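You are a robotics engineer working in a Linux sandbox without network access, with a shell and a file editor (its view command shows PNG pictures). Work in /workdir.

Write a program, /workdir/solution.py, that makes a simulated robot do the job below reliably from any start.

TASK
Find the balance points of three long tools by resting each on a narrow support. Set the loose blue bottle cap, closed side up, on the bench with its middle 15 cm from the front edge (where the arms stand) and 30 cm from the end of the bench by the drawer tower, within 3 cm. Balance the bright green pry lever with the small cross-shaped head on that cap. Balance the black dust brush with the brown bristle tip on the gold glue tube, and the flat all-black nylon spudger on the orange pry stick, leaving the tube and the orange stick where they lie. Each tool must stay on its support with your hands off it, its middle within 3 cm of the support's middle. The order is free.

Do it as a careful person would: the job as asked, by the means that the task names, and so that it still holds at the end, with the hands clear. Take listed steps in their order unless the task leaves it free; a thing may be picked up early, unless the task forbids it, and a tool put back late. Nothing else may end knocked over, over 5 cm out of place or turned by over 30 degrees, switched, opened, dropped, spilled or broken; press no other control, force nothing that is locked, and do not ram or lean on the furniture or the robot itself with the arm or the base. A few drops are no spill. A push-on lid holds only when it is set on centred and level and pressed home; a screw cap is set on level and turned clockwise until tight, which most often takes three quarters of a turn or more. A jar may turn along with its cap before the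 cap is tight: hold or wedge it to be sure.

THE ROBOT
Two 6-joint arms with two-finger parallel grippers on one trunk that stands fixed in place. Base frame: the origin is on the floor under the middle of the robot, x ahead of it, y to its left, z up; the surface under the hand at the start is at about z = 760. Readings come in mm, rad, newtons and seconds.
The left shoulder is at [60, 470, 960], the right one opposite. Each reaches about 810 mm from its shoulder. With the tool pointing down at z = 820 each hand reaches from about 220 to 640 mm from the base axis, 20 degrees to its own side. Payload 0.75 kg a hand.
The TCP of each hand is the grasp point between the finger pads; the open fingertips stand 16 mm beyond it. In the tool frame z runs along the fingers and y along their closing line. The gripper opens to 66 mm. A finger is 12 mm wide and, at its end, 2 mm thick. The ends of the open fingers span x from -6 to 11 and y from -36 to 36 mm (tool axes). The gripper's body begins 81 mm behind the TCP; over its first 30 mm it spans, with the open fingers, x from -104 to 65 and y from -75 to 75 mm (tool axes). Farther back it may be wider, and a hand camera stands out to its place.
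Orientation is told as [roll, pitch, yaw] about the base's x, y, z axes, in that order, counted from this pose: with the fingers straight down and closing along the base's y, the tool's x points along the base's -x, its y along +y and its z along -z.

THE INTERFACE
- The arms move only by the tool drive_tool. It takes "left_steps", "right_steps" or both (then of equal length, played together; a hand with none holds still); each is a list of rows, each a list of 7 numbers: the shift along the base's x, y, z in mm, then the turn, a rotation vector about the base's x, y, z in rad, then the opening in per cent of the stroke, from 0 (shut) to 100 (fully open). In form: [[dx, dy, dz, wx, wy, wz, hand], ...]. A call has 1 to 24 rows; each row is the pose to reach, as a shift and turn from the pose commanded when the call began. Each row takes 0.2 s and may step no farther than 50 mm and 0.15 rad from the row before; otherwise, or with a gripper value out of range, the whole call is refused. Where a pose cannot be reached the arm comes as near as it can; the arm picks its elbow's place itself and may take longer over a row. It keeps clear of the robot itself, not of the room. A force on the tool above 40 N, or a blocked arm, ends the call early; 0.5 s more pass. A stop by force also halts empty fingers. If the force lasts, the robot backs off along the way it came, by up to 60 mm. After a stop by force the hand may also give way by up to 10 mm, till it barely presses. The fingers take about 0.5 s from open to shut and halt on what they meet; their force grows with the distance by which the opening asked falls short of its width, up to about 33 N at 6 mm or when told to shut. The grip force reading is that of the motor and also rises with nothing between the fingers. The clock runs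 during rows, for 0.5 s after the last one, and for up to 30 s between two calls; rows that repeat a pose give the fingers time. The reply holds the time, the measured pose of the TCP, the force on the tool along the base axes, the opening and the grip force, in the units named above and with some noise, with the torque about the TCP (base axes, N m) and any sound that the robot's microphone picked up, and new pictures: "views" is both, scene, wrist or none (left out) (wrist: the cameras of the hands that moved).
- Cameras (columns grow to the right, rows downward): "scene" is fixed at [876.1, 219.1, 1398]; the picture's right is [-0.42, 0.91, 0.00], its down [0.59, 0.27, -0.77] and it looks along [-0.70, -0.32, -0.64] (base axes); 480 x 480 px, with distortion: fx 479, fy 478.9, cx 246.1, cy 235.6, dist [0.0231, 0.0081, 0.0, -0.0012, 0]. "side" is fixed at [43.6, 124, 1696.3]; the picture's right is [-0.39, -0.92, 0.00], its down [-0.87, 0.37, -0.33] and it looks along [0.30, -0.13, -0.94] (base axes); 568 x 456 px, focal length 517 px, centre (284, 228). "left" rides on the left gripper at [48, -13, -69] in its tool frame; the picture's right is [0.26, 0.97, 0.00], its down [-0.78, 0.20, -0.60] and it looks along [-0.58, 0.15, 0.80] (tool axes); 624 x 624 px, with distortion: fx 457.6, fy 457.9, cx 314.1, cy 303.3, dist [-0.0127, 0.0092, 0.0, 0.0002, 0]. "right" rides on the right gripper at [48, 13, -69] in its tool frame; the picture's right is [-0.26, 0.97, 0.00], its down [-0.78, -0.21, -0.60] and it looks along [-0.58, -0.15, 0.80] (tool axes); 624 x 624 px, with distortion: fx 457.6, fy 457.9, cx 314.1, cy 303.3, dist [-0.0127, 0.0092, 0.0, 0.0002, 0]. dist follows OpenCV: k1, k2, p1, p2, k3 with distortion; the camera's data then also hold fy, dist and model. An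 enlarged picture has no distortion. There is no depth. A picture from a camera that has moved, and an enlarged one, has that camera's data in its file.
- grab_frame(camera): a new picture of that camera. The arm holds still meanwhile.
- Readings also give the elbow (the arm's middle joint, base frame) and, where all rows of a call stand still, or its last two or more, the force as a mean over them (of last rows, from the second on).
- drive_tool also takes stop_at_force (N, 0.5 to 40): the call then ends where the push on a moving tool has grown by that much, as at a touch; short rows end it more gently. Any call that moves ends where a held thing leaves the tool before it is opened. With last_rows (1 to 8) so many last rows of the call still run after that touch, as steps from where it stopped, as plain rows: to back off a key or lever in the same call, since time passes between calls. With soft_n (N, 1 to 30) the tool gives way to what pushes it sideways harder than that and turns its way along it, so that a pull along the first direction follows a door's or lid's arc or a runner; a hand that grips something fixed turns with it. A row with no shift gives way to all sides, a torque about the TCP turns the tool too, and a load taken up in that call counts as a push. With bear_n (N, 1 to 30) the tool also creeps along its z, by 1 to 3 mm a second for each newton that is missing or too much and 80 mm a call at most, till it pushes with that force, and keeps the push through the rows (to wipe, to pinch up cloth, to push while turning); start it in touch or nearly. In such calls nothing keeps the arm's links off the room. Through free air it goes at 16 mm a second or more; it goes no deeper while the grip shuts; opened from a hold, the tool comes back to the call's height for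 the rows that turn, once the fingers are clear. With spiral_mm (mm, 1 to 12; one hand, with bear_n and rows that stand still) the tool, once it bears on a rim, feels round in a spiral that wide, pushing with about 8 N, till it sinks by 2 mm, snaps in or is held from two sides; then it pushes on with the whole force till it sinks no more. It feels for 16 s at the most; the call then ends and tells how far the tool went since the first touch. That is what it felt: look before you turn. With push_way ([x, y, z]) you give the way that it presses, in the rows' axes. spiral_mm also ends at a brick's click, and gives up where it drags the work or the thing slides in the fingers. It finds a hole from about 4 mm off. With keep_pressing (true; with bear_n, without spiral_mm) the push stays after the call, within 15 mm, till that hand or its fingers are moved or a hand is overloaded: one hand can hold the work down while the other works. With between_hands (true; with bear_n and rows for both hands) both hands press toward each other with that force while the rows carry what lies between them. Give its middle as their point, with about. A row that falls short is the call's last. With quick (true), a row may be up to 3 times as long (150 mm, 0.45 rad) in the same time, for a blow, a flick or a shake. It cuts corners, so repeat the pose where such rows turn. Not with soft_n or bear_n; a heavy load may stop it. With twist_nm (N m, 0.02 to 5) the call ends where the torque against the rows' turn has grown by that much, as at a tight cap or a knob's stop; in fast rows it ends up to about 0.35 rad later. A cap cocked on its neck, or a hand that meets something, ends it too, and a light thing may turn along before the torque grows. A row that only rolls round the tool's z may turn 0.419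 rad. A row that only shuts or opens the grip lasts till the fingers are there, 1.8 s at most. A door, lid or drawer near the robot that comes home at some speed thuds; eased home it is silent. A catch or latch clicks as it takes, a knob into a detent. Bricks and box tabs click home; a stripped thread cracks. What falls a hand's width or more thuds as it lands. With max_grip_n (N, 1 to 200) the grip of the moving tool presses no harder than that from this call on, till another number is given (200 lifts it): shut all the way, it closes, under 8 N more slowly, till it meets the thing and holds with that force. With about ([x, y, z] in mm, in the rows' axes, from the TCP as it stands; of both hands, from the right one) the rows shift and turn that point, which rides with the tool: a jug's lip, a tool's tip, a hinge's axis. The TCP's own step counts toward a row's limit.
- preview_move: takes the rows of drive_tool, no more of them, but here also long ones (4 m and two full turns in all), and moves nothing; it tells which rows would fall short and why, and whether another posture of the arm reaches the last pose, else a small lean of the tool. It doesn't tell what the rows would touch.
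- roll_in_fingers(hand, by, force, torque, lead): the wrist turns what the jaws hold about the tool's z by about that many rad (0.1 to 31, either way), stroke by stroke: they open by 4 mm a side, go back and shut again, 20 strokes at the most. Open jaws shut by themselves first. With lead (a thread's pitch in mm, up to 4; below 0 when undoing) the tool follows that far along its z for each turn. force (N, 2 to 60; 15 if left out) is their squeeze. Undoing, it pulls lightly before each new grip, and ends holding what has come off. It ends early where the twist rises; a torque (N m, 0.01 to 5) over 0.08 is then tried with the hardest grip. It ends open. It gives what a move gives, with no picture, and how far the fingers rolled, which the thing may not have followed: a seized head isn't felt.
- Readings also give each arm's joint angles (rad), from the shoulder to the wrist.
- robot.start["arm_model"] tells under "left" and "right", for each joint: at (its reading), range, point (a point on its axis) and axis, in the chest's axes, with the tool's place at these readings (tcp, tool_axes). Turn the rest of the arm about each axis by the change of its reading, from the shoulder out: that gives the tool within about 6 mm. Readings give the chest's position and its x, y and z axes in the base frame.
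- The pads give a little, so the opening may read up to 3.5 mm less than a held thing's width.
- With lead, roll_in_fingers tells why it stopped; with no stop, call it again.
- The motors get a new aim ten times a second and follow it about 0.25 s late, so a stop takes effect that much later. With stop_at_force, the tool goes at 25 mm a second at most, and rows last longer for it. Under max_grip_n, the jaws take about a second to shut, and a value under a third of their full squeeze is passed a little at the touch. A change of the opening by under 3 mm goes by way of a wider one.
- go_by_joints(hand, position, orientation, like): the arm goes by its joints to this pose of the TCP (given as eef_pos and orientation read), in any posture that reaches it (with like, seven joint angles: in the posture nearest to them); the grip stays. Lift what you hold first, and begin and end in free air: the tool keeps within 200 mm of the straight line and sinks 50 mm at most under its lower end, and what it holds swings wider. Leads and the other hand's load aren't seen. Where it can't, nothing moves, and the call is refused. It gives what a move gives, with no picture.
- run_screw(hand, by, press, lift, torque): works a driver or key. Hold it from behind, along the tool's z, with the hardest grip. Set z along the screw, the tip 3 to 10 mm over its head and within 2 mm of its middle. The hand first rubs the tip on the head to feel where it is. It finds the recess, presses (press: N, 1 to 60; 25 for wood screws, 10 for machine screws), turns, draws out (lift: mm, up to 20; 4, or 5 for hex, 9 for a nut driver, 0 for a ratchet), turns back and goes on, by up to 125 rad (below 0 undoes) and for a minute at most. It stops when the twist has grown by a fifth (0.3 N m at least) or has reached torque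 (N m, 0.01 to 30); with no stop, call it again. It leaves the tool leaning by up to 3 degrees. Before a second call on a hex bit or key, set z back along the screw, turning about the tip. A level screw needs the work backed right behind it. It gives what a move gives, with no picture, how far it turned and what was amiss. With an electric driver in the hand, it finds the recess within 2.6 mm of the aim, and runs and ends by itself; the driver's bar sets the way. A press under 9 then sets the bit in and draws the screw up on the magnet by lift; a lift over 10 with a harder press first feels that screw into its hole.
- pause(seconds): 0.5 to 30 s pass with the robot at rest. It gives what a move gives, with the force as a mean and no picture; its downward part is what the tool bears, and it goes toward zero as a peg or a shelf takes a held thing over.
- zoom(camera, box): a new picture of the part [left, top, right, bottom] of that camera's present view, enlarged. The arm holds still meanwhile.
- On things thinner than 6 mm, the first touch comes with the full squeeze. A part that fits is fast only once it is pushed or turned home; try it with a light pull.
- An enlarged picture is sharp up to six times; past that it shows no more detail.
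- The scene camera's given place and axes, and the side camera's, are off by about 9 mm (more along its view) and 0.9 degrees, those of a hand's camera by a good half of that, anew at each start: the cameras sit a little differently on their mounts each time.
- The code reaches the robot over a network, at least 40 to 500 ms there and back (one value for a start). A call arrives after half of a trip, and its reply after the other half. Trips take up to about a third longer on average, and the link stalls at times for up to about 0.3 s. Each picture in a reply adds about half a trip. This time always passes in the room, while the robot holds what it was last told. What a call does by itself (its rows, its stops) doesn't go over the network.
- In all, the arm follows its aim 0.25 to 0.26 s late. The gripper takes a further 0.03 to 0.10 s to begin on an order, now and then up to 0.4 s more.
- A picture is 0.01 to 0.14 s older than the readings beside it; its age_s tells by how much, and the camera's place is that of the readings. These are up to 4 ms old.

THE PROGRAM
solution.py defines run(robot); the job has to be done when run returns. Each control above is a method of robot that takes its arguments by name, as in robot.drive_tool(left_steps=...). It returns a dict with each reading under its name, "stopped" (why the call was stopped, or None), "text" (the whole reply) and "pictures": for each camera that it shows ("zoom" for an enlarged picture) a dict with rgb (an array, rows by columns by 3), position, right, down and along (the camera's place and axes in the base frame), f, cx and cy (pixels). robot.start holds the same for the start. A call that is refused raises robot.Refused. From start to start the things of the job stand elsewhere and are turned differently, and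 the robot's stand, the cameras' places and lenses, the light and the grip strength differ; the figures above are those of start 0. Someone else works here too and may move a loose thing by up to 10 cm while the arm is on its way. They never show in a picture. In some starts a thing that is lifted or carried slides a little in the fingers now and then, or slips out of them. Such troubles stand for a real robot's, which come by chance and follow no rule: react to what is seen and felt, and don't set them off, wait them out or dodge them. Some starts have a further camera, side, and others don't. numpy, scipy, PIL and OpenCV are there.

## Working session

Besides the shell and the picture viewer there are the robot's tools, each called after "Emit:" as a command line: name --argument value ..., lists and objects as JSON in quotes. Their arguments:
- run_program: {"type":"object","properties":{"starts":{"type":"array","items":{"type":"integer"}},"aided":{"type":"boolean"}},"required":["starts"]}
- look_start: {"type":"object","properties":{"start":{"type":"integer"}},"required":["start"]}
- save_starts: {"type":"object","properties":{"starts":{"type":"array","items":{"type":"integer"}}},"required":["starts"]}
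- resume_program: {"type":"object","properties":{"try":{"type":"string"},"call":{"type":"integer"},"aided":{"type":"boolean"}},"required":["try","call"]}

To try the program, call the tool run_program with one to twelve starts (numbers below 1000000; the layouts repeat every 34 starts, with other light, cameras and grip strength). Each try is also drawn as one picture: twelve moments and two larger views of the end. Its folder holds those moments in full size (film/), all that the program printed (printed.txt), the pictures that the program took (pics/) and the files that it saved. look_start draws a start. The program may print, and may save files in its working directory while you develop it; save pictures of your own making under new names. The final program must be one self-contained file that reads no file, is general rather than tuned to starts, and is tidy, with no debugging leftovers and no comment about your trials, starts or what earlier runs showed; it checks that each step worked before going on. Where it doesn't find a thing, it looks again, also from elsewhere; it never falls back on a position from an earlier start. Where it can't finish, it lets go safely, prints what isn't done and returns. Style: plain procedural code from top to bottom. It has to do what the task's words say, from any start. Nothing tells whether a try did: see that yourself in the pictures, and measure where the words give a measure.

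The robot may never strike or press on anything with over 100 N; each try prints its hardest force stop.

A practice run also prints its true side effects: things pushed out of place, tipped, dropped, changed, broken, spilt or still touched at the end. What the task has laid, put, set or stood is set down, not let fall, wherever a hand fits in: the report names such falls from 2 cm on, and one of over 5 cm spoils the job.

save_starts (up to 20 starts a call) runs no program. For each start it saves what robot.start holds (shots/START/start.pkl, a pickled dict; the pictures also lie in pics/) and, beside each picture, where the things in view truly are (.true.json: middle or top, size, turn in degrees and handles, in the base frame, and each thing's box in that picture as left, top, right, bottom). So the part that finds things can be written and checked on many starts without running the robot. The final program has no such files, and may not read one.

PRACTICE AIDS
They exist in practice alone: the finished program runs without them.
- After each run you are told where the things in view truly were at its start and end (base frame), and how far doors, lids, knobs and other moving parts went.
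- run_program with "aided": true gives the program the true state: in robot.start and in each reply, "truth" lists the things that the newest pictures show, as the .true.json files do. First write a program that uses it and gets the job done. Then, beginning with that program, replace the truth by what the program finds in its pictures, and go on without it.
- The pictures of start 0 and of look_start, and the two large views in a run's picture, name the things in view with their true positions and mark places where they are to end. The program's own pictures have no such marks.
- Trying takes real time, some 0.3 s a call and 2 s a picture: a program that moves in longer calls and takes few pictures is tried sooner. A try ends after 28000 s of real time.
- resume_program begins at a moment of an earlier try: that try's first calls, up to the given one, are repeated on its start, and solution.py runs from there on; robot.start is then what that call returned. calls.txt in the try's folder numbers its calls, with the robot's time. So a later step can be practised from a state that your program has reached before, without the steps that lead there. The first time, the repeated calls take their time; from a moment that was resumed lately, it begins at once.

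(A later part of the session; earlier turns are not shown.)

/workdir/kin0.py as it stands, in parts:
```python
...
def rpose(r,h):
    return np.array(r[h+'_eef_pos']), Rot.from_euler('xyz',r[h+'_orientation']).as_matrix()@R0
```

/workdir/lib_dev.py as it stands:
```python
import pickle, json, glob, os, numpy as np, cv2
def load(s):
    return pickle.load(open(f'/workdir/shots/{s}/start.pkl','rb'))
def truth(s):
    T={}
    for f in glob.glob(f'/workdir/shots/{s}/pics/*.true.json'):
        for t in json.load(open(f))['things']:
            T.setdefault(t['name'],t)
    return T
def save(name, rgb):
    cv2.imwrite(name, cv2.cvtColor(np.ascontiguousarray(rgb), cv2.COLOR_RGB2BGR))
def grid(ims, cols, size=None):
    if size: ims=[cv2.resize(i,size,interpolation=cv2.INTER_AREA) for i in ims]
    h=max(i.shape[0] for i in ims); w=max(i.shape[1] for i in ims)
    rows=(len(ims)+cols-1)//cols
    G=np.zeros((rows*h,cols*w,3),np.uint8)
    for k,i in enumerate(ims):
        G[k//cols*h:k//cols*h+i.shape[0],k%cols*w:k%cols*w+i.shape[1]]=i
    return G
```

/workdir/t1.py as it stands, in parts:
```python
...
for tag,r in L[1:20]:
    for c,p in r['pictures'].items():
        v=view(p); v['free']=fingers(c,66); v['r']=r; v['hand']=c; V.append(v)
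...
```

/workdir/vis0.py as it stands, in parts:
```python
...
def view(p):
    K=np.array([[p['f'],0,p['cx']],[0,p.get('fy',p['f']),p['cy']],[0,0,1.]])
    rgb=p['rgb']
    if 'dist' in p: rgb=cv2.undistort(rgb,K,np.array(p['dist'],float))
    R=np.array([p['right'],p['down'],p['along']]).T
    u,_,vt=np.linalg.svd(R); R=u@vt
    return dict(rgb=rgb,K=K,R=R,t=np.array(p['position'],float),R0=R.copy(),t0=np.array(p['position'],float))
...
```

View /workdir/v/a.png

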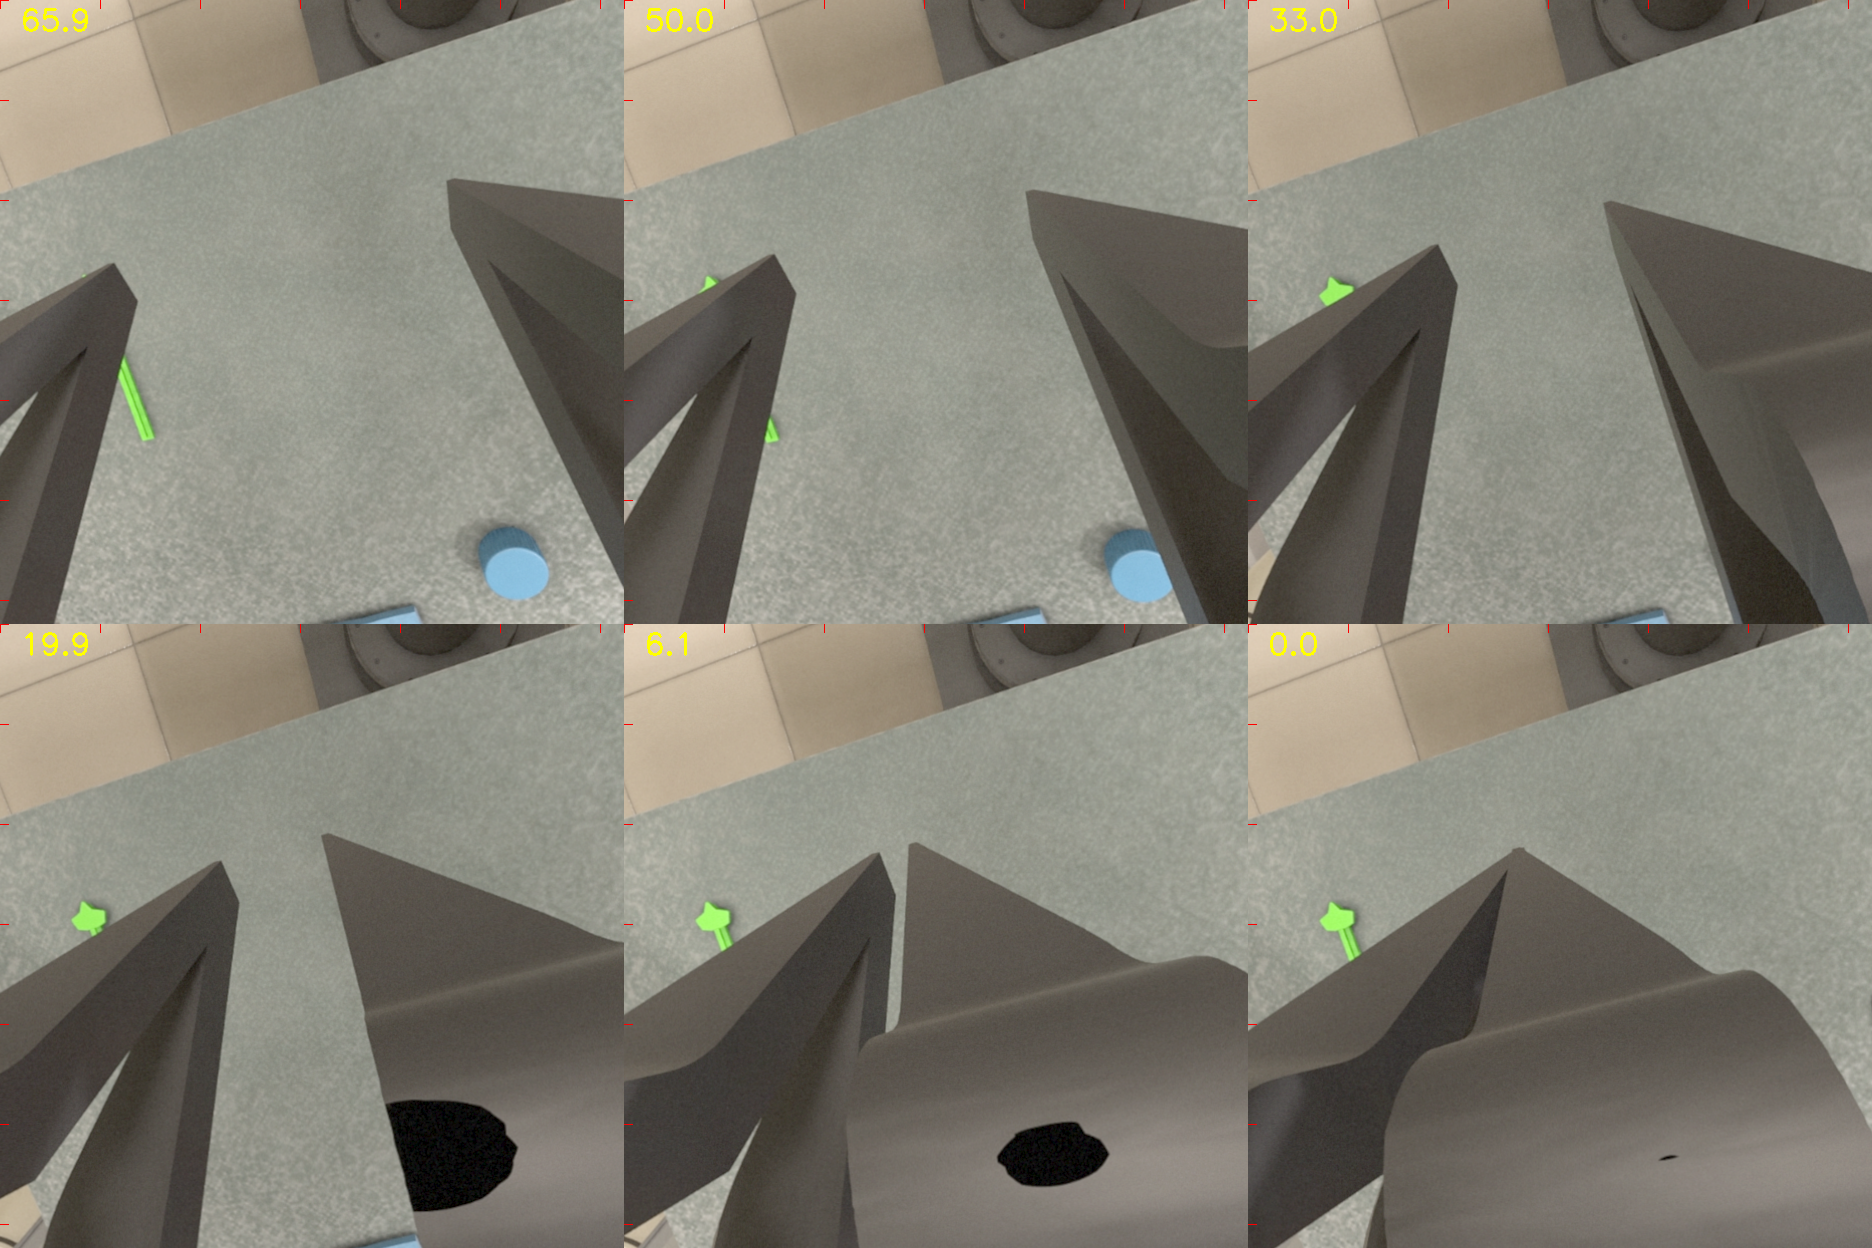

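```bash
cd /workdir; cat > t3.py <<'E'
from lib_dev import *
from vis0 import *
from kin0 import *
from scipy.ndimage import map_coordinates
np.set_printoptions(precision=2,suppress=True,linewidth=200)
L=pickle.load(open('runs/005_start2/log.pkl','rb'))
G=[(view(r['pictures']['right']),r) for t,n,a,r in L if t=='grip']
v,r=G[0]; p,R=rpose(r,'right'); Rc=R.T@v['R']; tc=R.T@(v['t']-p); print(Rc,tc); K=v['K']
def edge(g,a,b,w=5):
    a=np.array(a,float);b=np.array(b,float); u=(b-a)/np.linalg.norm(b-a); n=np.array([-u[1],u[0]])
    s=np.linspace(.1,.9,30); o=np.arange(-w,w+.01,.25)
    P=a+s[:,None,None]*(b-a)+o[None,:,None]*n
    I=map_coordinates(g,[P[...,1],P[...,0]],order=3); D=np.abs(np.gradient(I,axis=1))
    k=D.argmax(1); return P[np.arange(30),k]
seg={0:[((114,263),(137,301)),((112,264),(0,320)),((137,301),(80,525)),((447,181),(451,228)),((454,179),(624,198)),((451,228),(570,475))],
     1:[((150,254),(172,293)),((148,255),(0,336)),((172,293),(125,540)),((402,192),(409,238)),((408,190),(624,229)),((409,238),(500,470))],
     2:[((189,244),(209,286)),((187,245),(20,340)),((209,286),(170,530)),((356,203),(362,238)),((362,201),(560,255)),((362,238),(440,480))],
     3:[((221,237),(238,279)),((219,238),(20,355)),((238,279),(210,520)),None,((328,209),(560,292)),None]}
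data=[]
for k,ss in seg.items():
    v,r=G[k]; g=cv2.GaussianBlur(cv2.cvtColor(v['rgb'],cv2.COLOR_RGB2GRAY).astype(np.float32),(0,0),.8)
    for j,s in enumerate(ss):
        if s: data.append((r['right_grip_width'],-1 if j<3 else 1,j%3,edge(g,*s)))
def lines(x,w,sd):
    xa,xb,th,sx,sy,bx=x
    A=np.array([xa,sd*w/2,16]);B=np.array([xb,sd*w/2,16]);A2=A+[0,sd*th,0]
    return [(A,B),(A2,A2+np.array([sx,sd*sy,-1])*20),(B,B+np.array([bx,0,-1])*20)]
def f(x):
    t=x[:3]; Q=Rot.from_rotvec(x[3:6]).as_matrix()@Rc; r=[]
    for w,sd,j,P in data:
        a,b=[K@Q.T@(q-t) for q in lines(x[6:],w,sd)[j]]; l=np.cross(a,b); l/=np.hypot(*l[:2]); r.append(P@l[:2]+l[2])
    return np.r_[np.concatenate(r),(x[6]+x[7])*10,x[3:6]/.01]
s=least_squares(f,np.r_[tc,0,0,0,5,-5,1,.4,.3,-.1],loss='soft_l1',f_scale=.3); print(s.x[:3],s.x[3:6]*57.3,s.x[6:].round(3).tolist(),np.median(np.abs(s.fun)))
print([round(float(np.median(s.fun[i*30:i*30+30])),1) for i in range(len(data))])
E
python3 t3.py
```

```text
[[-0.25 -0.78 -0.58]
 [ 0.97 -0.2  -0.15]
 [-0.   -0.6   0.8 ]] [ 47.7   12.72 -70.92]
[ 41.92  15.2  -63.31] [-1.68 -0.11 -0.58] [5.293, -5.293, 1.056, 0.229, 0.369, -0.114] 0.8656172800178012
[-0.9, -0.5, -7.2, -0.4, 0.1, -0.4, -0.1, 0.0, -3.9, 1.0, 1.0, -3.8, 0.5, 0.8, 0.7, 1.9, 0.6, -7.6, 1.3, 2.0, 4.8, -0.3]
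```

```bash
cd /workdir; cat >> t3.py <<'E'
print('---')
def lines(x,w,sd):
    xa,xb,th,sx,sy,bx,by,zb,g0=x
    A=np.array([xa,sd*(w/2+g0),16]);B=np.array([xb,sd*(w/2+g0),16+zb*0]);A2=A+[0,sd*th,0]
    return [(A,B),(A2,A2+np.array([sx,sd*sy,-1])*20),(B,B+np.array([bx,sd*by,-1])*20)]
s=least_squares(f,np.r_[tc,0,0,0,5,-5,1,.4,.3,-.1,0,0,0],loss='soft_l1',f_scale=.3); print(s.x[:3],s.x[3:6]*57.3,s.x[6:].round(3).tolist(),np.median(np.abs(s.fun)))
print([round(float(np.median(s.fun[i*30:i*30+30])),1) for i in range(len(data))])
print([round(float(np.std(s.fun[i*30:i*30+30])),1) for i in range(len(data))])
for run in ('005_start2','004_start1'):
  L=pickle.load(open(f'runs/{run}/log.pkl','rb'))
  for t,n,a,r in L[:16]:
    for c,p in r['pictures'].items():
        if c in('left','right') and c+'_eef_pos' in r:
            v=view(p); q,R=rpose(r,c); print(c,R.T@(v['t']-q),Rot.from_matrix(R.T@v['R']).as_euler('xyz',degrees=True))
E
python3 t3.py | tail -n +7
```

```text
[ 40.98  19.12 -62.07] [0.47 0.04 0.44] [4.952, -4.952, 1.93, 0.198, 0.448, -0.359, 0.101, 0.0, -0.105] 0.12242990278182475
[0.1, 0.1, 0.1, -0.1, -0.2, 0.0, -0.2, 0.0, -0.1, 0.1, 0.0, 0.1, -0.1, -0.1, -0.1, -0.1, 0.1, 0.0, 0.1, -0.1, 0.2, -0.1]
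[0.1, 0.1, 0.2, 0.3, 0.1, 0.1, 0.1, 0.5, 0.2, 0.2, 0.1, 0.1, 0.1, 0.2, 0.1, 0.2, 0.1, 0.2, 0.1, 0.7, 0.1, 0.1]
right [ 47.33  12.66 -70.58] [-36.65   0.03 104.81]
left [ 46.62 -13.17 -68.93] [-36.68   0.03  75.12]
right [ 47.84  12.95 -70.61] [-36.72  -0.   104.75]
right [ 47.7   12.72 -70.92] [-36.69   0.02 104.71]
right [ 47.67  12.62 -70.83] [-36.69   0.01 104.78]
right [ 47.93  12.66 -70.61] [-36.78   0.04 104.74]
right [ 47.96  12.52 -70.73] [-36.73   0.12 104.76]
right [ 47.74  12.52 -70.71] [-36.71   0.1  104.77]
right [ 47.69  12.29 -70.75] [-36.65   0.01 104.67]
right [ 46.53  12.85 -70.24] [-36.66   0.06 104.8 ]
right [ 47.19  12.67 -70.55] [-36.66   0.07 104.73]
right [ 47.92  11.84 -70.57] [-36.73  -0.03 104.77]
right [ 47.57  12.34 -70.73] [-36.65   0.04 104.8 ]
left [ 46.96 -13.36 -69.14] [-36.69  -0.01  75.04]
right [ 47.91  12.27 -70.76] [-36.6    0.07 104.77]
right [ 47.6   12.44 -70.79] [-36.64   0.04 104.75]
right [ 47.09  12.16 -70.65] [-36.68   0.04 104.73]
```

```bash
cd /workdir; python3 -c "
from lib_dev import *
np.set_printoptions(precision=2,suppress=True,linewidth=200)
for s in range(40):
    d=load(s); o=np.abs(np.r_[d['left_orientation'],d['right_orientation']]).max()
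    if o>.05 or abs(d['right_eef_pos'][1])>330 or d['left_eef_pos'][1]>250 or min(d['left_eef_pos'][2],d['right_eef_pos'][2])<960: print(s,d['left_eef_pos'],d['left_orientation'],d['right_eef_pos'],d['right_orientation'],d['right_joint angles'])
print(sorted(set((load(s)['pictures']['left']['f'],load(s)['pictures']['right']['f'],load(s)['left_grip_width']) for s in range(40))))
print([ (s,truth(s)['water bottle']['centre'][:2]) for s in range(34) if 'water bottle' in truth(s)])
"
mkdir -p src; cat > src/a_head.py <<'E'
"""Balance three long tools on narrow supports, guided by the two hand cameras.

The motor readings are too coarse for this job, so every hand picture is located on the bench by the
grain of the cloth.  All places below are in that bench map (mm, base axes, bench top at BENCH_Z).
"""
from types import SimpleNamespace

import cv2
import numpy as np
from scipy.ndimage import map_coordinates
from scipy.optimize import least_squares
from scipy.spatial.transform import Rotation

BENCH_Z = 760.0
STROKE = 66.0                                   # widest opening of the jaws
TIP = np.array([0.0, 0.0, 16.0])                # middle between the fingertips, tool frame
DOWN = np.diag([-1.0, 1.0, -1.0])               # tool axes with the fingers straight down
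UP = np.array([0.0, 0.0, 1.0])
JOINTS = [0, 1, 3, 4, 5, 6]                     # the arm model's joints that really move


# ---------------------------------------------------------------- small geometry

def turn(vector):
    return cv2.Rodrigues(np.asarray(vector, float))[0]


def turn_vector(matrix):
    return Rotation.from_matrix(matrix).as_rotvec()


def unit(vector):
    return np.asarray(vector, float) / np.linalg.norm(vector)


def heading(angle):
    return np.array([np.cos(angle), np.sin(angle), 0.0])


def hand_axes(yaw, pitch=0.0, roll=0.0):
    """Tool axes for a hand that faces yaw; a negative pitch points the fingers ahead."""
    return turn([0, 0, yaw]) @ turn([roll, 0, 0]) @ turn([0, pitch, 0]) @ DOWN

E
cat > src/b_arm.py <<'E'

# ---------------------------------------------------------------- arms

def make_arm(robot, side):
    start = robot.start
    model = start["arm_model"][side]
    chest, origin = np.array(start["chest axes"]).T, np.array(start["chest position"])
    axes = np.array(model["axis"])[JOINTS] @ chest.T
    arm = SimpleNamespace(
        robot=robot, side=side, sign=1 if side == "left" else -1,
        zero=np.array(model["at"])[JOINTS], limits=np.array(model["range"])[JOINTS],
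        points=np.array(model["point"])[JOINTS] @ chest.T + origin,
        axes=axes / np.linalg.norm(axes, axis=1)[:, None],
        tcp=chest @ model["tcp"] + origin,
        tool=turn(turn_vector(chest @ np.array(model["tool_axes"]).T)),
        friction=np.array([[0.0, h] for h in (3e-3, 18e-3, 9e-3, 3.5e-3, 4.5e-3, 3.5e-3)]),
        doubt=np.array([np.diag([s, s / 3]) ** 2 for s in (3e-3, 12e-3, 9e-3, 3e-3, 4e-3, 3e-3)]),
        shift=np.zeros(3), twist=np.eye(3), grip=100.0, mount=None, held=None)
    arm.q = arm.zero
    read_arm(arm, start)
    arm.command = (arm.pos, arm.rot)
    return arm


def forward(arm, q):
    """TCP, tool axes and Jacobian at the joint angles q."""
    rot, pos, axes, points = np.eye(3), np.zeros(3), [], []
    for axis, point, angle in zip(arm.axes, arm.points, q - arm.zero):
        axes.append(rot @ axis)
        points.append(rot @ point + pos)
        step = turn(axis * angle)
        pos, rot = pos + rot @ (point - step @ point), rot @ step
    pos = pos + rot @ arm.tcp
    return pos, rot @ arm.tool, np.vstack([np.cross(axes, pos - points).T, np.transpose(axes)])


def inverse(arm, pos, rot, q):
    """Joint angles near q for that pose of the TCP, or None where there are none."""
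    for _ in range(40):
        at, axes, jacobian = forward(arm, q)
        step = np.linalg.lstsq(jacobian, np.r_[pos - at, turn_vector(rot @ axes.T)], rcond=None)[0]
        size = np.abs(step).max()
        q = q + step * min(1.0, 0.4 / max(size, 1e-9))
        if size < 1e-6:
            return q
    return None


def read_arm(arm, reply):
    arm.pos = np.array(reply[arm.side + "_eef_pos"], float)
    arm.rot = Rotation.from_euler("xyz", reply[arm.side + "_orientation"]).as_matrix() @ DOWN
    arm.width = reply[arm.side + "_grip_width"]
    arm.force = np.array(reply[arm.side + "_wrist_force"], float)
    read = np.array(reply[arm.side + "_joint angles"], float)[JOINTS]
    exact = inverse(arm, arm.pos, arm.rot, read)
    arm.q = read if exact is None else exact


def fingertips(arm):
    """Where the fingertips are in the bench map, and the tool's axes there."""
    return arm.pos + arm.rot @ TIP + arm.shift, arm.twist @ arm.rot


def joints_for(arm, tip, rot, q):
    rot = arm.twist.T @ rot
    return inverse(arm, tip - arm.shift - rot @ TIP, rot, q)


def play(arm, aims, **options):
    """Send joint aims as rows of drive_tool; returns the last reply."""
    poses = [forward(arm, q)[:2] for q in aims]
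    for first in range(0, len(poses), 24):
        pos, rot = arm.command
        rows = [[*map(float, p - pos), *map(float, turn_vector(r @ rot.T)), float(arm.grip)]
                for p, r in poses[first:first + 24]]
        reply = arm.robot.drive_tool(**{arm.side + "_steps": rows}, **options)
        read_arm(arm, reply)
        arm.command = poses[first:first + 24][-1]
        if reply["stopped"]:
            arm.command = (arm.pos, arm.rot)
            break
    return reply


def learn_friction(arm, before, aim):
    """Each joint comes to rest a sag plus or minus a dead band off its aim; track both."""
    for joint, (moved, lag) in enumerate(zip(arm.q - before, aim - arm.q)):
        doubt = arm.doubt[joint]
        doubt[0, 0] += (0.006 * np.abs(arm.q - before).max()) ** 2 + 0.0003 ** 2
        if abs(moved) > 0.003:
            way = np.array([1.0, np.sign(moved)])
            gain = doubt @ way / (way @ doubt @ way + 0.0015 ** 2)
            arm.friction[joint] += gain * (lag - way @ arm.friction[joint])
            doubt -= np.outer(gain, way @ doubt)


def move(arm, tip, rot, pace=30.0, learn=True, **options):
    """Take the fingertips in a straight line to a pose of the bench map, by pace mm a row.

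    The aims lead each joint by its friction, and end in the middle of the dead band so that the arm
    doesn't creep on.
    """
    tip0, rot0 = fingertips(arm)
    swing = turn_vector(rot @ rot0.T)
    count = int(max(1, np.ceil(np.linalg.norm(tip - tip0) / pace), np.ceil(np.linalg.norm(swing) / 0.09)))
    path = [arm.q]
    for part in np.arange(1, count + 1) / count:
        q = joints_for(arm, tip0 + part * (tip - tip0), turn(part * swing) @ rot0, path[-1])
        if q is None:
            raise RuntimeError("the %s arm can't reach %s" % (arm.side, np.round(tip)))
        path.append(q)
    sag, band = arm.friction.T
    leads = [sag + band * np.clip(step * count / 0.0015, -1, 1) for step in np.diff(path, axis=0)]
    aims = [path[0] + leads[0]] + [q + lead for q, lead in zip(path[1:], leads)]
    reply = play(arm, aims + [aims[-1]] * 2 + [path[-1] + sag], **options)
    if learn and not reply["stopped"]:
        learn_friction(arm, path[-2], aims[-1])
    return reply

E
cat > src/z_survey_test.py <<'E'
import pickle
def run(robot):
    LOG=[]
    L,R=make_arm(robot,'left'),make_arm(robot,'right')
    def go(arm,p,yaw,pitch,tag='',**k):
        r=move(arm,np.array(p,float),hand_axes(yaw,pitch),**k); t,a=fingertips(arm)
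        print(arm.side,tag,p,(t-p).round(1),(turn_vector(a@hand_axes(yaw,pitch).T)*1000).round(0),(arm.friction*1000).round(0).T.tolist(),r['stopped'])
        if k.get('views'): LOG.append((arm.side,{k:v for k,v in r.items() if k!='text'}))
    for arm in (L,R):
        t,a=fingertips(arm); move(arm,np.r_[t[:2],max(t[2],985)],a)
    go(L,(320,330,975),0,.45,views='wrist')
    for p,yaw,pitch in (((320,-430,975),0,.45),((320,-300,975),0,.45),((320,-170,975),0,.45),((330,-70,955),.5,.3)):
        go(R,p,yaw,pitch,views='wrist')
    go(R,(340,-300,975),0,0)
    for p,yaw,pitch in (((320,200,975),0,.45),((310,90,965),0,.4),((330,60,955),-.5,.3)):
        go(L,p,yaw,pitch,views='wrist')
    if TEST:
        for p in ((350,150,850),(350,150,850),(350,150,820),(352,150,820),(352,153,820),(350,150,818),(350,150,821),(350,150,815),(350,150,814),(350,150,813),(349,150,813),(350,150,850)):
            go(L,p,0,0,pace=10 if p[2]<840 else 30)
    pickle.dump(LOG,open('log.pkl','wb'))
TEST=True
E
cat src/a_head.py src/b_arm.py src/z_survey_test.py > solution.py
```

```text
6 [385.0, 162.5, 954.5] [0.009, 0.009, -0.001] [301.1, -741.0, 997.5] [0.026, 0.026, 0.0] [-0.843, 0.054, 0.0, 1.714, -0.002, 1.408, -0.841]
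12 [404.8, 104.0, 965.1] [0.009, 0.011, -0.002] [461.7, -289.0, 956.5] [-0.002, 0.01, 0.0] [0.422, 0.319, 0.0, 1.485, 0.002, 1.347, 0.421]
16 [280.5, 74.8, 1052.6] [0.01, 0.007, 0.0] [300.5, -740.5, 987.5] [0.026, 0.024, 0.0] [-0.843, 0.059, 0.0, 1.744, -0.002, 1.374, -0.843]
19 [342.3, 92.3, 1038.6] [0.011, 0.007, -0.002] [473.8, -338.2, 956.4] [-0.005, 0.011, 0.0] [0.309, 0.3, 0.0, 1.515, 0.0, 1.339, 0.307]
20 [405.5, 102.9, 962.7] [0.01, 0.011, 0.0] [481.6, -347.6, 966.0] [-0.005, 0.011, 0.002] [0.283, 0.309, 0.0, 1.47, -0.002, 1.377, 0.281]
21 [285.3, 55.0, 1053.3] [0.011, 0.007, 0.0] [482.6, -291.1, 954.9] [-0.003, 0.012, 0.004] [0.4, 0.386, 0.0, 1.391, 0.002, 1.379, 0.396]
27 [353.7, 22.9, 996.7] [0.014, 0.009, -0.002] [462.8, -377.1, 983.0] [-0.002, 0.01, 0.002] [0.227, 0.211, 0.0, 1.555, 0.0, 1.388, 0.223]
29 [349.2, 59.5, 1007.0] [0.011, 0.007, 0.0] [442.6, -360.6, 1011.8] [-0.005, 0.011, 0.0] [0.279, 0.147, 0.0, 1.546, -0.002, 1.461, 0.279]
[(457.6, 457.6, 65.9), (457.6, 457.6, 66.0), (457.6, 457.6, 66.1)]
[(0, [527.0, -402.0]), (1, [562.0, -453.0]), (2, [600.0, -403.0]), (3, [576.0, -399.0]), (4, [520.0, -438.0]), (5, [615.0, -457.0]), (7, [521.0, -444.0]), (8, [624.0, -292.0]), (9, [606.0, -406.0]), (10, [532.0, -452.0]), (11, [522.0, -458.0]), (12, [551.0, -452.0]), (13, [561.0, -454.0]), (14, [577.0, -452.0]), (15, [579.0, -403.0]), (17, [541.0, -446.0]), (18, [579.0, -406.0]), (19, [543.0, -447.0]), (20, [604.0, -405.0]), (21, [566.0, -452.0]), (22, [551.0, -449.0]), (23, [540.0, -446.0]), (24, [604.0, -399.0]), (25, [568.0, -409.0]), (26, [530.0, -452.0]), (27, [531.0, -437.0]), (28, [626.0, -389.0]), (29, [528.0, -452.0]), (30, [580.0, -507.0]), (31, [591.0, -401.0]), (32, [589.0, -408.0]), (33, [620.0, -458.0])]
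```

Emit:
run_program --starts '[6,7]'

```text
start 6: the program ran to its end; ended at 49 s after 23 calls; force stops 0; side effects: none; picture: runs/006_start6/film.png
truly, at the start (base frame, mm): bottle cap middle [520.0, -160.0, 768.0], turned -90.0 degrees; repair bench top [460.0, 360.0, 760.0], turned -90.0 degrees; pry lever middle [406.0, -305.0, 762.0], turned -90.0 degrees; dust brush middle [426.0, 69.0, 764.0], turned -90.0 degrees; glue tube middle [441.0, -43.0, 769.0], turned 0.0 degrees; nylon spudger middle [361.0, 108.0, 762.0], turned -90.0 degrees; pry stick middle [300.0, 207.0, 761.0], turned 122.0 degrees; glue cap middle [441.0, -2.0, 769.0], turned 0.0 degrees; screw dish middle [565.0, 125.0, 767.0], turned -90.0 degrees; temperature dial middle [663.0, 22.0, 790.0], turned to 0.0 degrees (shut 0.0, open 120.0); warming plate switch middle [672.0, -15.0, 791.0], turned to -12.0 degrees (shut -12.0, open 12.0); charger switch middle [614.0, -166.0, 783.0], turned to -12.0 degrees (shut -12.0, open 12.0); warming plate middle [780.0, 40.0, 795.0], turned -88.0 degrees
truly, at the end (base frame, mm): bottle cap middle [520.0, -160.0, 768.0], turned -90.0 degrees; repair bench top [460.0, 360.0, 760.0], turned -90.0 degrees; pry lever middle [406.0, -305.0, 762.0], turned -90.0 degrees; dust brush middle [426.0, 69.0, 764.0], turned -90.0 degrees; glue tube middle [441.0, -43.0, 769.0], turned 0.0 degrees; nylon spudger middle [361.0, 108.0, 762.0], turned -90.0 degrees; pry stick middle [300.0, 207.0, 761.0], turned 122.0 degrees; glue cap middle [441.0, -2.0, 769.0], turned 0.0 degrees; screw dish middle [565.0, 125.0, 767.0], turned -90.0 degrees; water bottle middle [604.0, -408.0, 844.0], turned 4.0 degrees; temperature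 dial middle [663.0, 22.0, 790.0], turned to 0.0 degrees (shut 0.0, open 120.0); screen cloth middle [619.0, -277.0, 763.0], its own corners [[546.0, -218.0, 763.0], [561.0, -345.0, 765.0], [689.0, -335.0, 763.0], [673.0, -208.0, 763.0]], 100% lying open; warming plate switch middle [672.0, -15.0, 791.0], turned to -12.0 degrees (shut -12.0, open 12.0); charger switch middle [614.0, -166.0, 783.0], turned to -12.0 degrees (shut -12.0, open 12.0); battery charger middle [690.0, -140.0, 787.0], turned -93.0 degrees; warming plate middle [780.0, 40.0, 795.0], turned -88.0 degrees
truly, parts that move: temperature dial turns from 0 (shut) to 120 (open) degrees: 0 at the start, 0 to 0 on the way, 0 at the end; warming plate switch turns from -12 (shut) to 12 (open) degrees: -12 at the start, -12 to -12 on the way, -12 at the end; charger switch turns from -12 (shut) to 12 (open) degrees: -12 at the start, -12 to -12 on the way, -12 at the end; battery clip turns from 0 (shut) to 100 (open) degrees: -0 at the start, -0 to -0 on the way, -0 at the end
.0, 7.0, -6.0, -7.0], [2.0, 18.0, 9.0, 4.0, 4.0, 3.0]] None
right  (320, -300, 975) [ 0.6 -1.  -0.1] [-11.   2.   3.] [[-7.0, -6.0, 5.0, 10.0, -11.0, -8.0], [2.0, 17.0, 9.0, 5.0, 4.0, 3.0]] None
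right  (320, -170, 975) [ 2.2 -0.9 -0.9] [-9.  1.  4.] [[-6.0, -10.0, 10.0, 13.0, -15.0, -8.0], [2.0, 17.0, 8.0, 5.0, 3.0, 3.0]] None
right  (330, -70, 955) [ 2.7 -0.6 -3.8] [-8. -4.  4.] [[-6.0, -14.0, 12.0, 17.0, -14.0, -5.0], [2.0, 17.0, 8.0, 2.0, 3.0, 1.0]] None
right  (340, -300, 975) [-1.5  0.4  1.3] [-5. -1. -2.] [[-8.0, -13.0, 12.0, 19.0, -17.0, -9.0], [4.0, 15.0, 9.0, 2.0, 5.0, 0.0]] None
left  (320, 200, 975) [-0.2  0.9 -2.6] [12.  2. -1.] [[2.0, 2.0, 5.0, -5.0, -3.0, -5.0], [2.0, 15.0, 10.0, 3.0, 4.0, 3.0]] None
left  (310, 90, 965) [ 1.8  0.6 -4.5] [10. -4. -1.] [[1.0, -1.0, 5.0, 2.0, -3.0, -5.0], [2.0, 13.0, 10.0, -1.0, 4.0, 3.0]] None
left  (330, 60, 955) [-0.8 -1.6 -1. ] [-5.  7. -5.] [[1.0, -3.0, 7.0, -1.0, -3.0, -3.0], [2.0, 12.0, 10.0, 0.0, 4.0, 3.0]] None
left  (350, 150, 850) [-3.6  3.4 -5.2] [ 7.  7. -7.] [[1.0, -3.0, -1.0, -1.0, 1.0, -1.0], [2.0, 12.0, 5.0, 0.0, 1.0, 3.0]] None
left  (350, 150, 850) [-1.7  2.4 -2.6] [ 7.  3. -0.] [[1.0, -3.0, -3.0, -0.0, 2.0, -2.0], [2.0, 12.0, 7.0, 0.0, 1.0, 3.0]] None
left  (350, 150, 820) [-1.1  0.7  3.1] [-0. -2. -3.] [[1.0, -0.0, -4.0, -0.0, 1.0, -2.0], [2.0, 14.0, 6.0, 0.0, 2.0, 3.0]] None
left  (352, 150, 820) [-1.   1.1  1.9] [-3. -4. -4.] [[1.0, 2.0, -4.0, -0.0, 2.0, -1.0], [2.0, 15.0, 6.0, 0.0, 1.0, 3.0]] None
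left  (352, 153, 820) [-0.3  0.3  0.3] [ 2. -2. -3.] [[0.0, 2.0, -4.0, -0.0, 2.0, -1.0], [2.0, 15.0, 6.0, 0.0, 1.0, 3.0]] None
left  (350, 150, 818) [ 0.2 -0.1  2. ] [-4. -5. -5.] [[0.0, 2.0, -4.0, -0.0, 3.0, 0.0], [2.0, 15.0, 6.0, 0.0, 1.0, 3.0]] None
left  (350, 150, 821) [-1.4  0.7 -1. ] [ 0.  2. -4.] [[0.0, 2.0, -4.0, -0.0, 4.0, 0.0], [2.0, 15.0, 6.0, 0.0, 2.0, 3.0]] None
left  (350, 150, 815) [-0.6  0.5  1.8] [ 0.  0. -2.] [[0.0, 3.0, -4.0, -0.0, 3.0, 0.0], [2.0, 15.0, 6.0, 0.0, 2.0, 3.0]] None
left  (350, 150, 814) [-0.4  0.6  0.7] [ 2. -0. -2.] [[0.0, 4.0, -4.0, -0.0, 3.0, 0.0], [2.0, 15.0, 6.0, 0.0, 2.0, 3.0]] None
left  (350, 150, 813) [-0.1  0.7 -0.2] [ 2. -3. -2.] [[0.0, 4.0, -4.0, -0.0, 3.0, 0.0], [2.0, 15.0, 6.0, 0.0, 2.0, 3.0]] None
left  (349, 150, 813) [ 0.5  0.8 -0.4] [ 2. -2. -3.] [[0.0, 4.0, -4.0, -0.0, 3.0, 0.0], [2.0, 15.0, 6.0, 0.0, 2.0, 3.0]] None
left  (350, 150, 850) [-1.9  2.8 -3.5] [11.  5. -4.] [[0.0, 3.0, -7.0, -0.0, 3.0, 0.0], [2.0, 16.0, 7.0, 0.0, 2.0, 3.0]] None

start 7: the program ran to its end; ended at 52 s after 23 calls; force stops 0; side effects: none; picture: runs/006_start7/film.png
truly, at the start (base frame, mm): bottle cap middle [470.0, -210.0, 768.0], turned -90.0 degrees; repair bench top [410.0, 310.0, 760.0], turned -90.0 degrees; pry lever middle [394.0, -266.0, 762.0], turned -90.0 degrees; dust brush middle [353.0, 126.0, 764.0], turned -90.0 degrees; glue tube middle [391.0, -93.0, 769.0], turned 0.0 degrees; nylon spudger middle [265.0, 105.0, 762.0], turned -90.0 degrees; pry stick middle [243.0, 215.0, 761.0], turned 108.0 degrees; glue cap middle [391.0, -52.0, 769.0], turned 0.0 degrees; screw dish middle [515.0, 75.0, 767.0], turned -90.0 degrees; charger switch middle [564.0, -216.0, 783.0], turned to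 -12.0 degrees (shut -12.0, open 12.0); water bottle middle [521.0, -444.0, 844.0], turned 143.0 degrees; screen cloth middle [569.0, -327.0, 763.0], its own corners [[496.0, -268.0, 763.0], [511.0, -395.0, 765.0], [639.0, -385.0, 763.0], [623.0, -258.0, 763.0]], 100% lying open; temperature dial middle [613.0, -28.0, 790.0], turned to 0.0 degrees (shut 0.0, open 120.0); warming plate switch middle [622.0, -65.0, 791.0], turned to -12.0 degrees (shut -12.0, open 12.0); battery charger middle [640.0, -190.0, 787.0], turned -93.0 degrees; battery clip middle [672.0, -192.0, 813.0], turned to -0.0 degrees (shut 0.0, open 100.0)
truly, at the end (base frame, mm): bottle cap middle [470.0, -210.0, 768.0], turned -90.0 degrees; repair bench top [410.0, 310.0, 760.0], turned -90.0 degrees; pry lever middle [394.0, -266.0, 762.0], turned -90.0 degrees; dust brush middle [353.0, 126.0, 764.0], turned -90.0 degrees; glue tube middle [391.0, -93.0, 769.0], turned 0.0 degrees; nylon spudger middle [265.0, 105.0, 762.0], turned -90.0 degrees; pry stick middle [243.0, 215.0, 761.0], turned 108.0 degrees; screw dish middle [515.0, 75.0, 767.0], turned -90.0 degrees; glue cap middle [391.0, -52.0, 769.0], turned 0.0 degrees; water bottle middle [521.0, -444.0, 844.0], turned 143.0 degrees; charger switch middle [564.0, -216.0, 783.0], turned to -12.0 degrees (shut -12.0, open 12.0); temperature dial middle [613.0, -28.0, 790.0], turned to 0.0 degrees (shut 0.0, open 120.0); screen cloth middle [569.0, -327.0, 763.0], its own corners [[496.0, -268.0, 763.0], [511.0, -395.0, 765.0], [639.0, -385.0, 763.0], [623.0, -258.0, 763.0]], 100% lying open; warming plate switch middle [622.0, -65.0, 791.0], turned to -12.0 degrees (shut -12.0, open 12.0); battery charger middle [640.0, -190.0, 787.0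], turned -93.0 degrees; battery clip middle [672.0, -192.0, 813.0], turned to -0.0 degrees (shut 0.0, open 100.0)
truly, parts that move: charger switch turns from -12 (shut) to 12 (open) degrees: -12 at the start, -12 to -12 on the way, -12 at the end; temperature dial turns from 0 (shut) to 120 (open) degrees: 0 at the start, 0 to 0 on the way, 0 at the end; warming plate switch turns from -12 (shut) to 12 (open) degrees: -12 at the start, -12 to -12 on the way, -12 at the end; battery clip turns from 0 (shut) to 100 (open) degrees: -0 at the start, -0 to -0 on the way, -0 at the end; start key slides from 0 (shut) to 2 (open) mm: -0 at the start, -0 to -0 on the way, -0 at the end
.0, -8.0, 1.0], [3.0, 18.0, 10.0, 4.0, 4.0, 3.0]] None
right  (320, -300, 975) [-0.3 -0.9 -0.9] [-3. -5. -2.] [[3.0, -1.0, 1.0, -5.0, -5.0, 1.0], [3.0, 18.0, 13.0, 5.0, 2.0, 3.0]] None
right  (320, -170, 975) [ 1.1 -0.7 -1.4] [-8. -9. -3.] [[2.0, -1.0, 0.0, -1.0, -3.0, -1.0], [2.0, 18.0, 13.0, 6.0, 2.0, 2.0]] None
right  (330, -70, 955) [ 0.1  1.3 -5. ] [ 0. -0. -3.] [[2.0, -3.0, -2.0, -1.0, 1.0, -2.0], [2.0, 18.0, 14.0, 6.0, 4.0, 3.0]] None
right  (340, -300, 975) [-2.   0.6  2.3] [-2.  2.  7.] [[-0.0, -0.0, -1.0, -1.0, -3.0, -2.0], [3.0, 16.0, 15.0, 6.0, 6.0, 2.0]] None
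left  (320, 200, 975) [-1.1  0.2 -1.3] [ 4. 12.  5.] [[6.0, 8.0, -0.0, -4.0, -6.0, -2.0], [3.0, 15.0, 7.0, 3.0, 4.0, 3.0]] None
left  (310, 90, 965) [ 1.5 -0.8 -4.4] [5. 0. 1.] [[6.0, 4.0, 1.0, -4.0, -5.0, -2.0], [3.0, 12.0, 6.0, 3.0, 4.0, 3.0]] None
left  (330, 60, 955) [-1.8 -2.  -2.6] [-1.  8. -3.] [[6.0, 2.0, 2.0, -8.0, -5.0, -3.0], [3.0, 11.0, 6.0, 5.0, 4.0, 3.0]] None
left  (350, 150, 850) [-2.6  4.5 -5.5] [  5.  -2. -14.] [[6.0, 4.0, -9.0, -6.0, 5.0, 1.0], [3.0, 10.0, -0.0, 4.0, -3.0, 4.0]] None
left  (350, 150, 850) [-3.4  2.2 -1.7] [ 7.  7. -7.] [[6.0, 4.0, -12.0, -6.0, 4.0, 3.0], [3.0, 10.0, 1.0, 4.0, -3.0, 4.0]] None
left  (350, 150, 820) [ 0.5 -0.9  5.6] [-3. -6. -5.] [[6.0, 7.0, -12.0, -5.0, 2.0, 3.0], [3.0, 12.0, 1.0, 3.0, -2.0, 4.0]] None
left  (352, 150, 820) [-1.2 -0.7  2.6] [-3. -4. -7.] [[6.0, 9.0, -12.0, -5.0, 2.0, 4.0], [3.0, 13.0, 1.0, 3.0, -2.0, 4.0]] None
left  (352, 153, 820) [-1.  -0.7  0.1] [-3. -2. -7.] [[5.0, 9.0, -13.0, -5.0, 3.0, 5.0], [3.0, 13.0, 1.0, 3.0, -2.0, 3.0]] None
left  (350, 150, 818) [-1.7  0.2  0.8] [ 0.  0. -7.] [[4.0, 10.0, -13.0, -5.0, 3.0, 6.0], [3.0, 13.0, 1.0, 3.0, -2.0, 4.0]] None
left  (350, 150, 821) [-1.5  0.7 -1.4] [ 2.  3. -2.] [[4.0, 10.0, -13.0, -5.0, 4.0, 6.0], [3.0, 13.0, 1.0, 3.0, -2.0, 4.0]] None
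left  (350, 150, 815) [-0.4 -0.1  1.8] [ 1. -3. -2.] [[4.0, 11.0, -13.0, -3.0, 3.0, 5.0], [3.0, 13.0, 1.0, 3.0, -2.0, 4.0]] None
left  (350, 150, 814) [-1.4 -0.3  0.9] [-3.  0. -2.] [[4.0, 11.0, -15.0, -4.0, 4.0, 6.0], [3.0, 13.0, 0.0, 3.0, -2.0, 3.0]] None
left  (350, 150, 813) [-1.6  1.2  0.8] [ 0. -2.  0.] [[4.0, 11.0, -17.0, -4.0, 4.0, 5.0], [3.0, 13.0, -0.0, 3.0, -2.0, 3.0]] None
left  (349, 150, 813) [-1.   0.7  1.1] [0. 2. 0.] [[4.0, 11.0, -18.0, -4.0, 3.0, 5.0], [3.0, 13.0, -0.0, 2.0, -2.0, 3.0]] None
left  (350, 150, 850) [-1.1  1.3 -1.9] [ 7.  5. -1.] [[4.0, 9.0, -18.0, -4.0, 3.0, 5.0], [3.0, 14.0, 0.0, 2.0, -2.0, 3.0]] None
```

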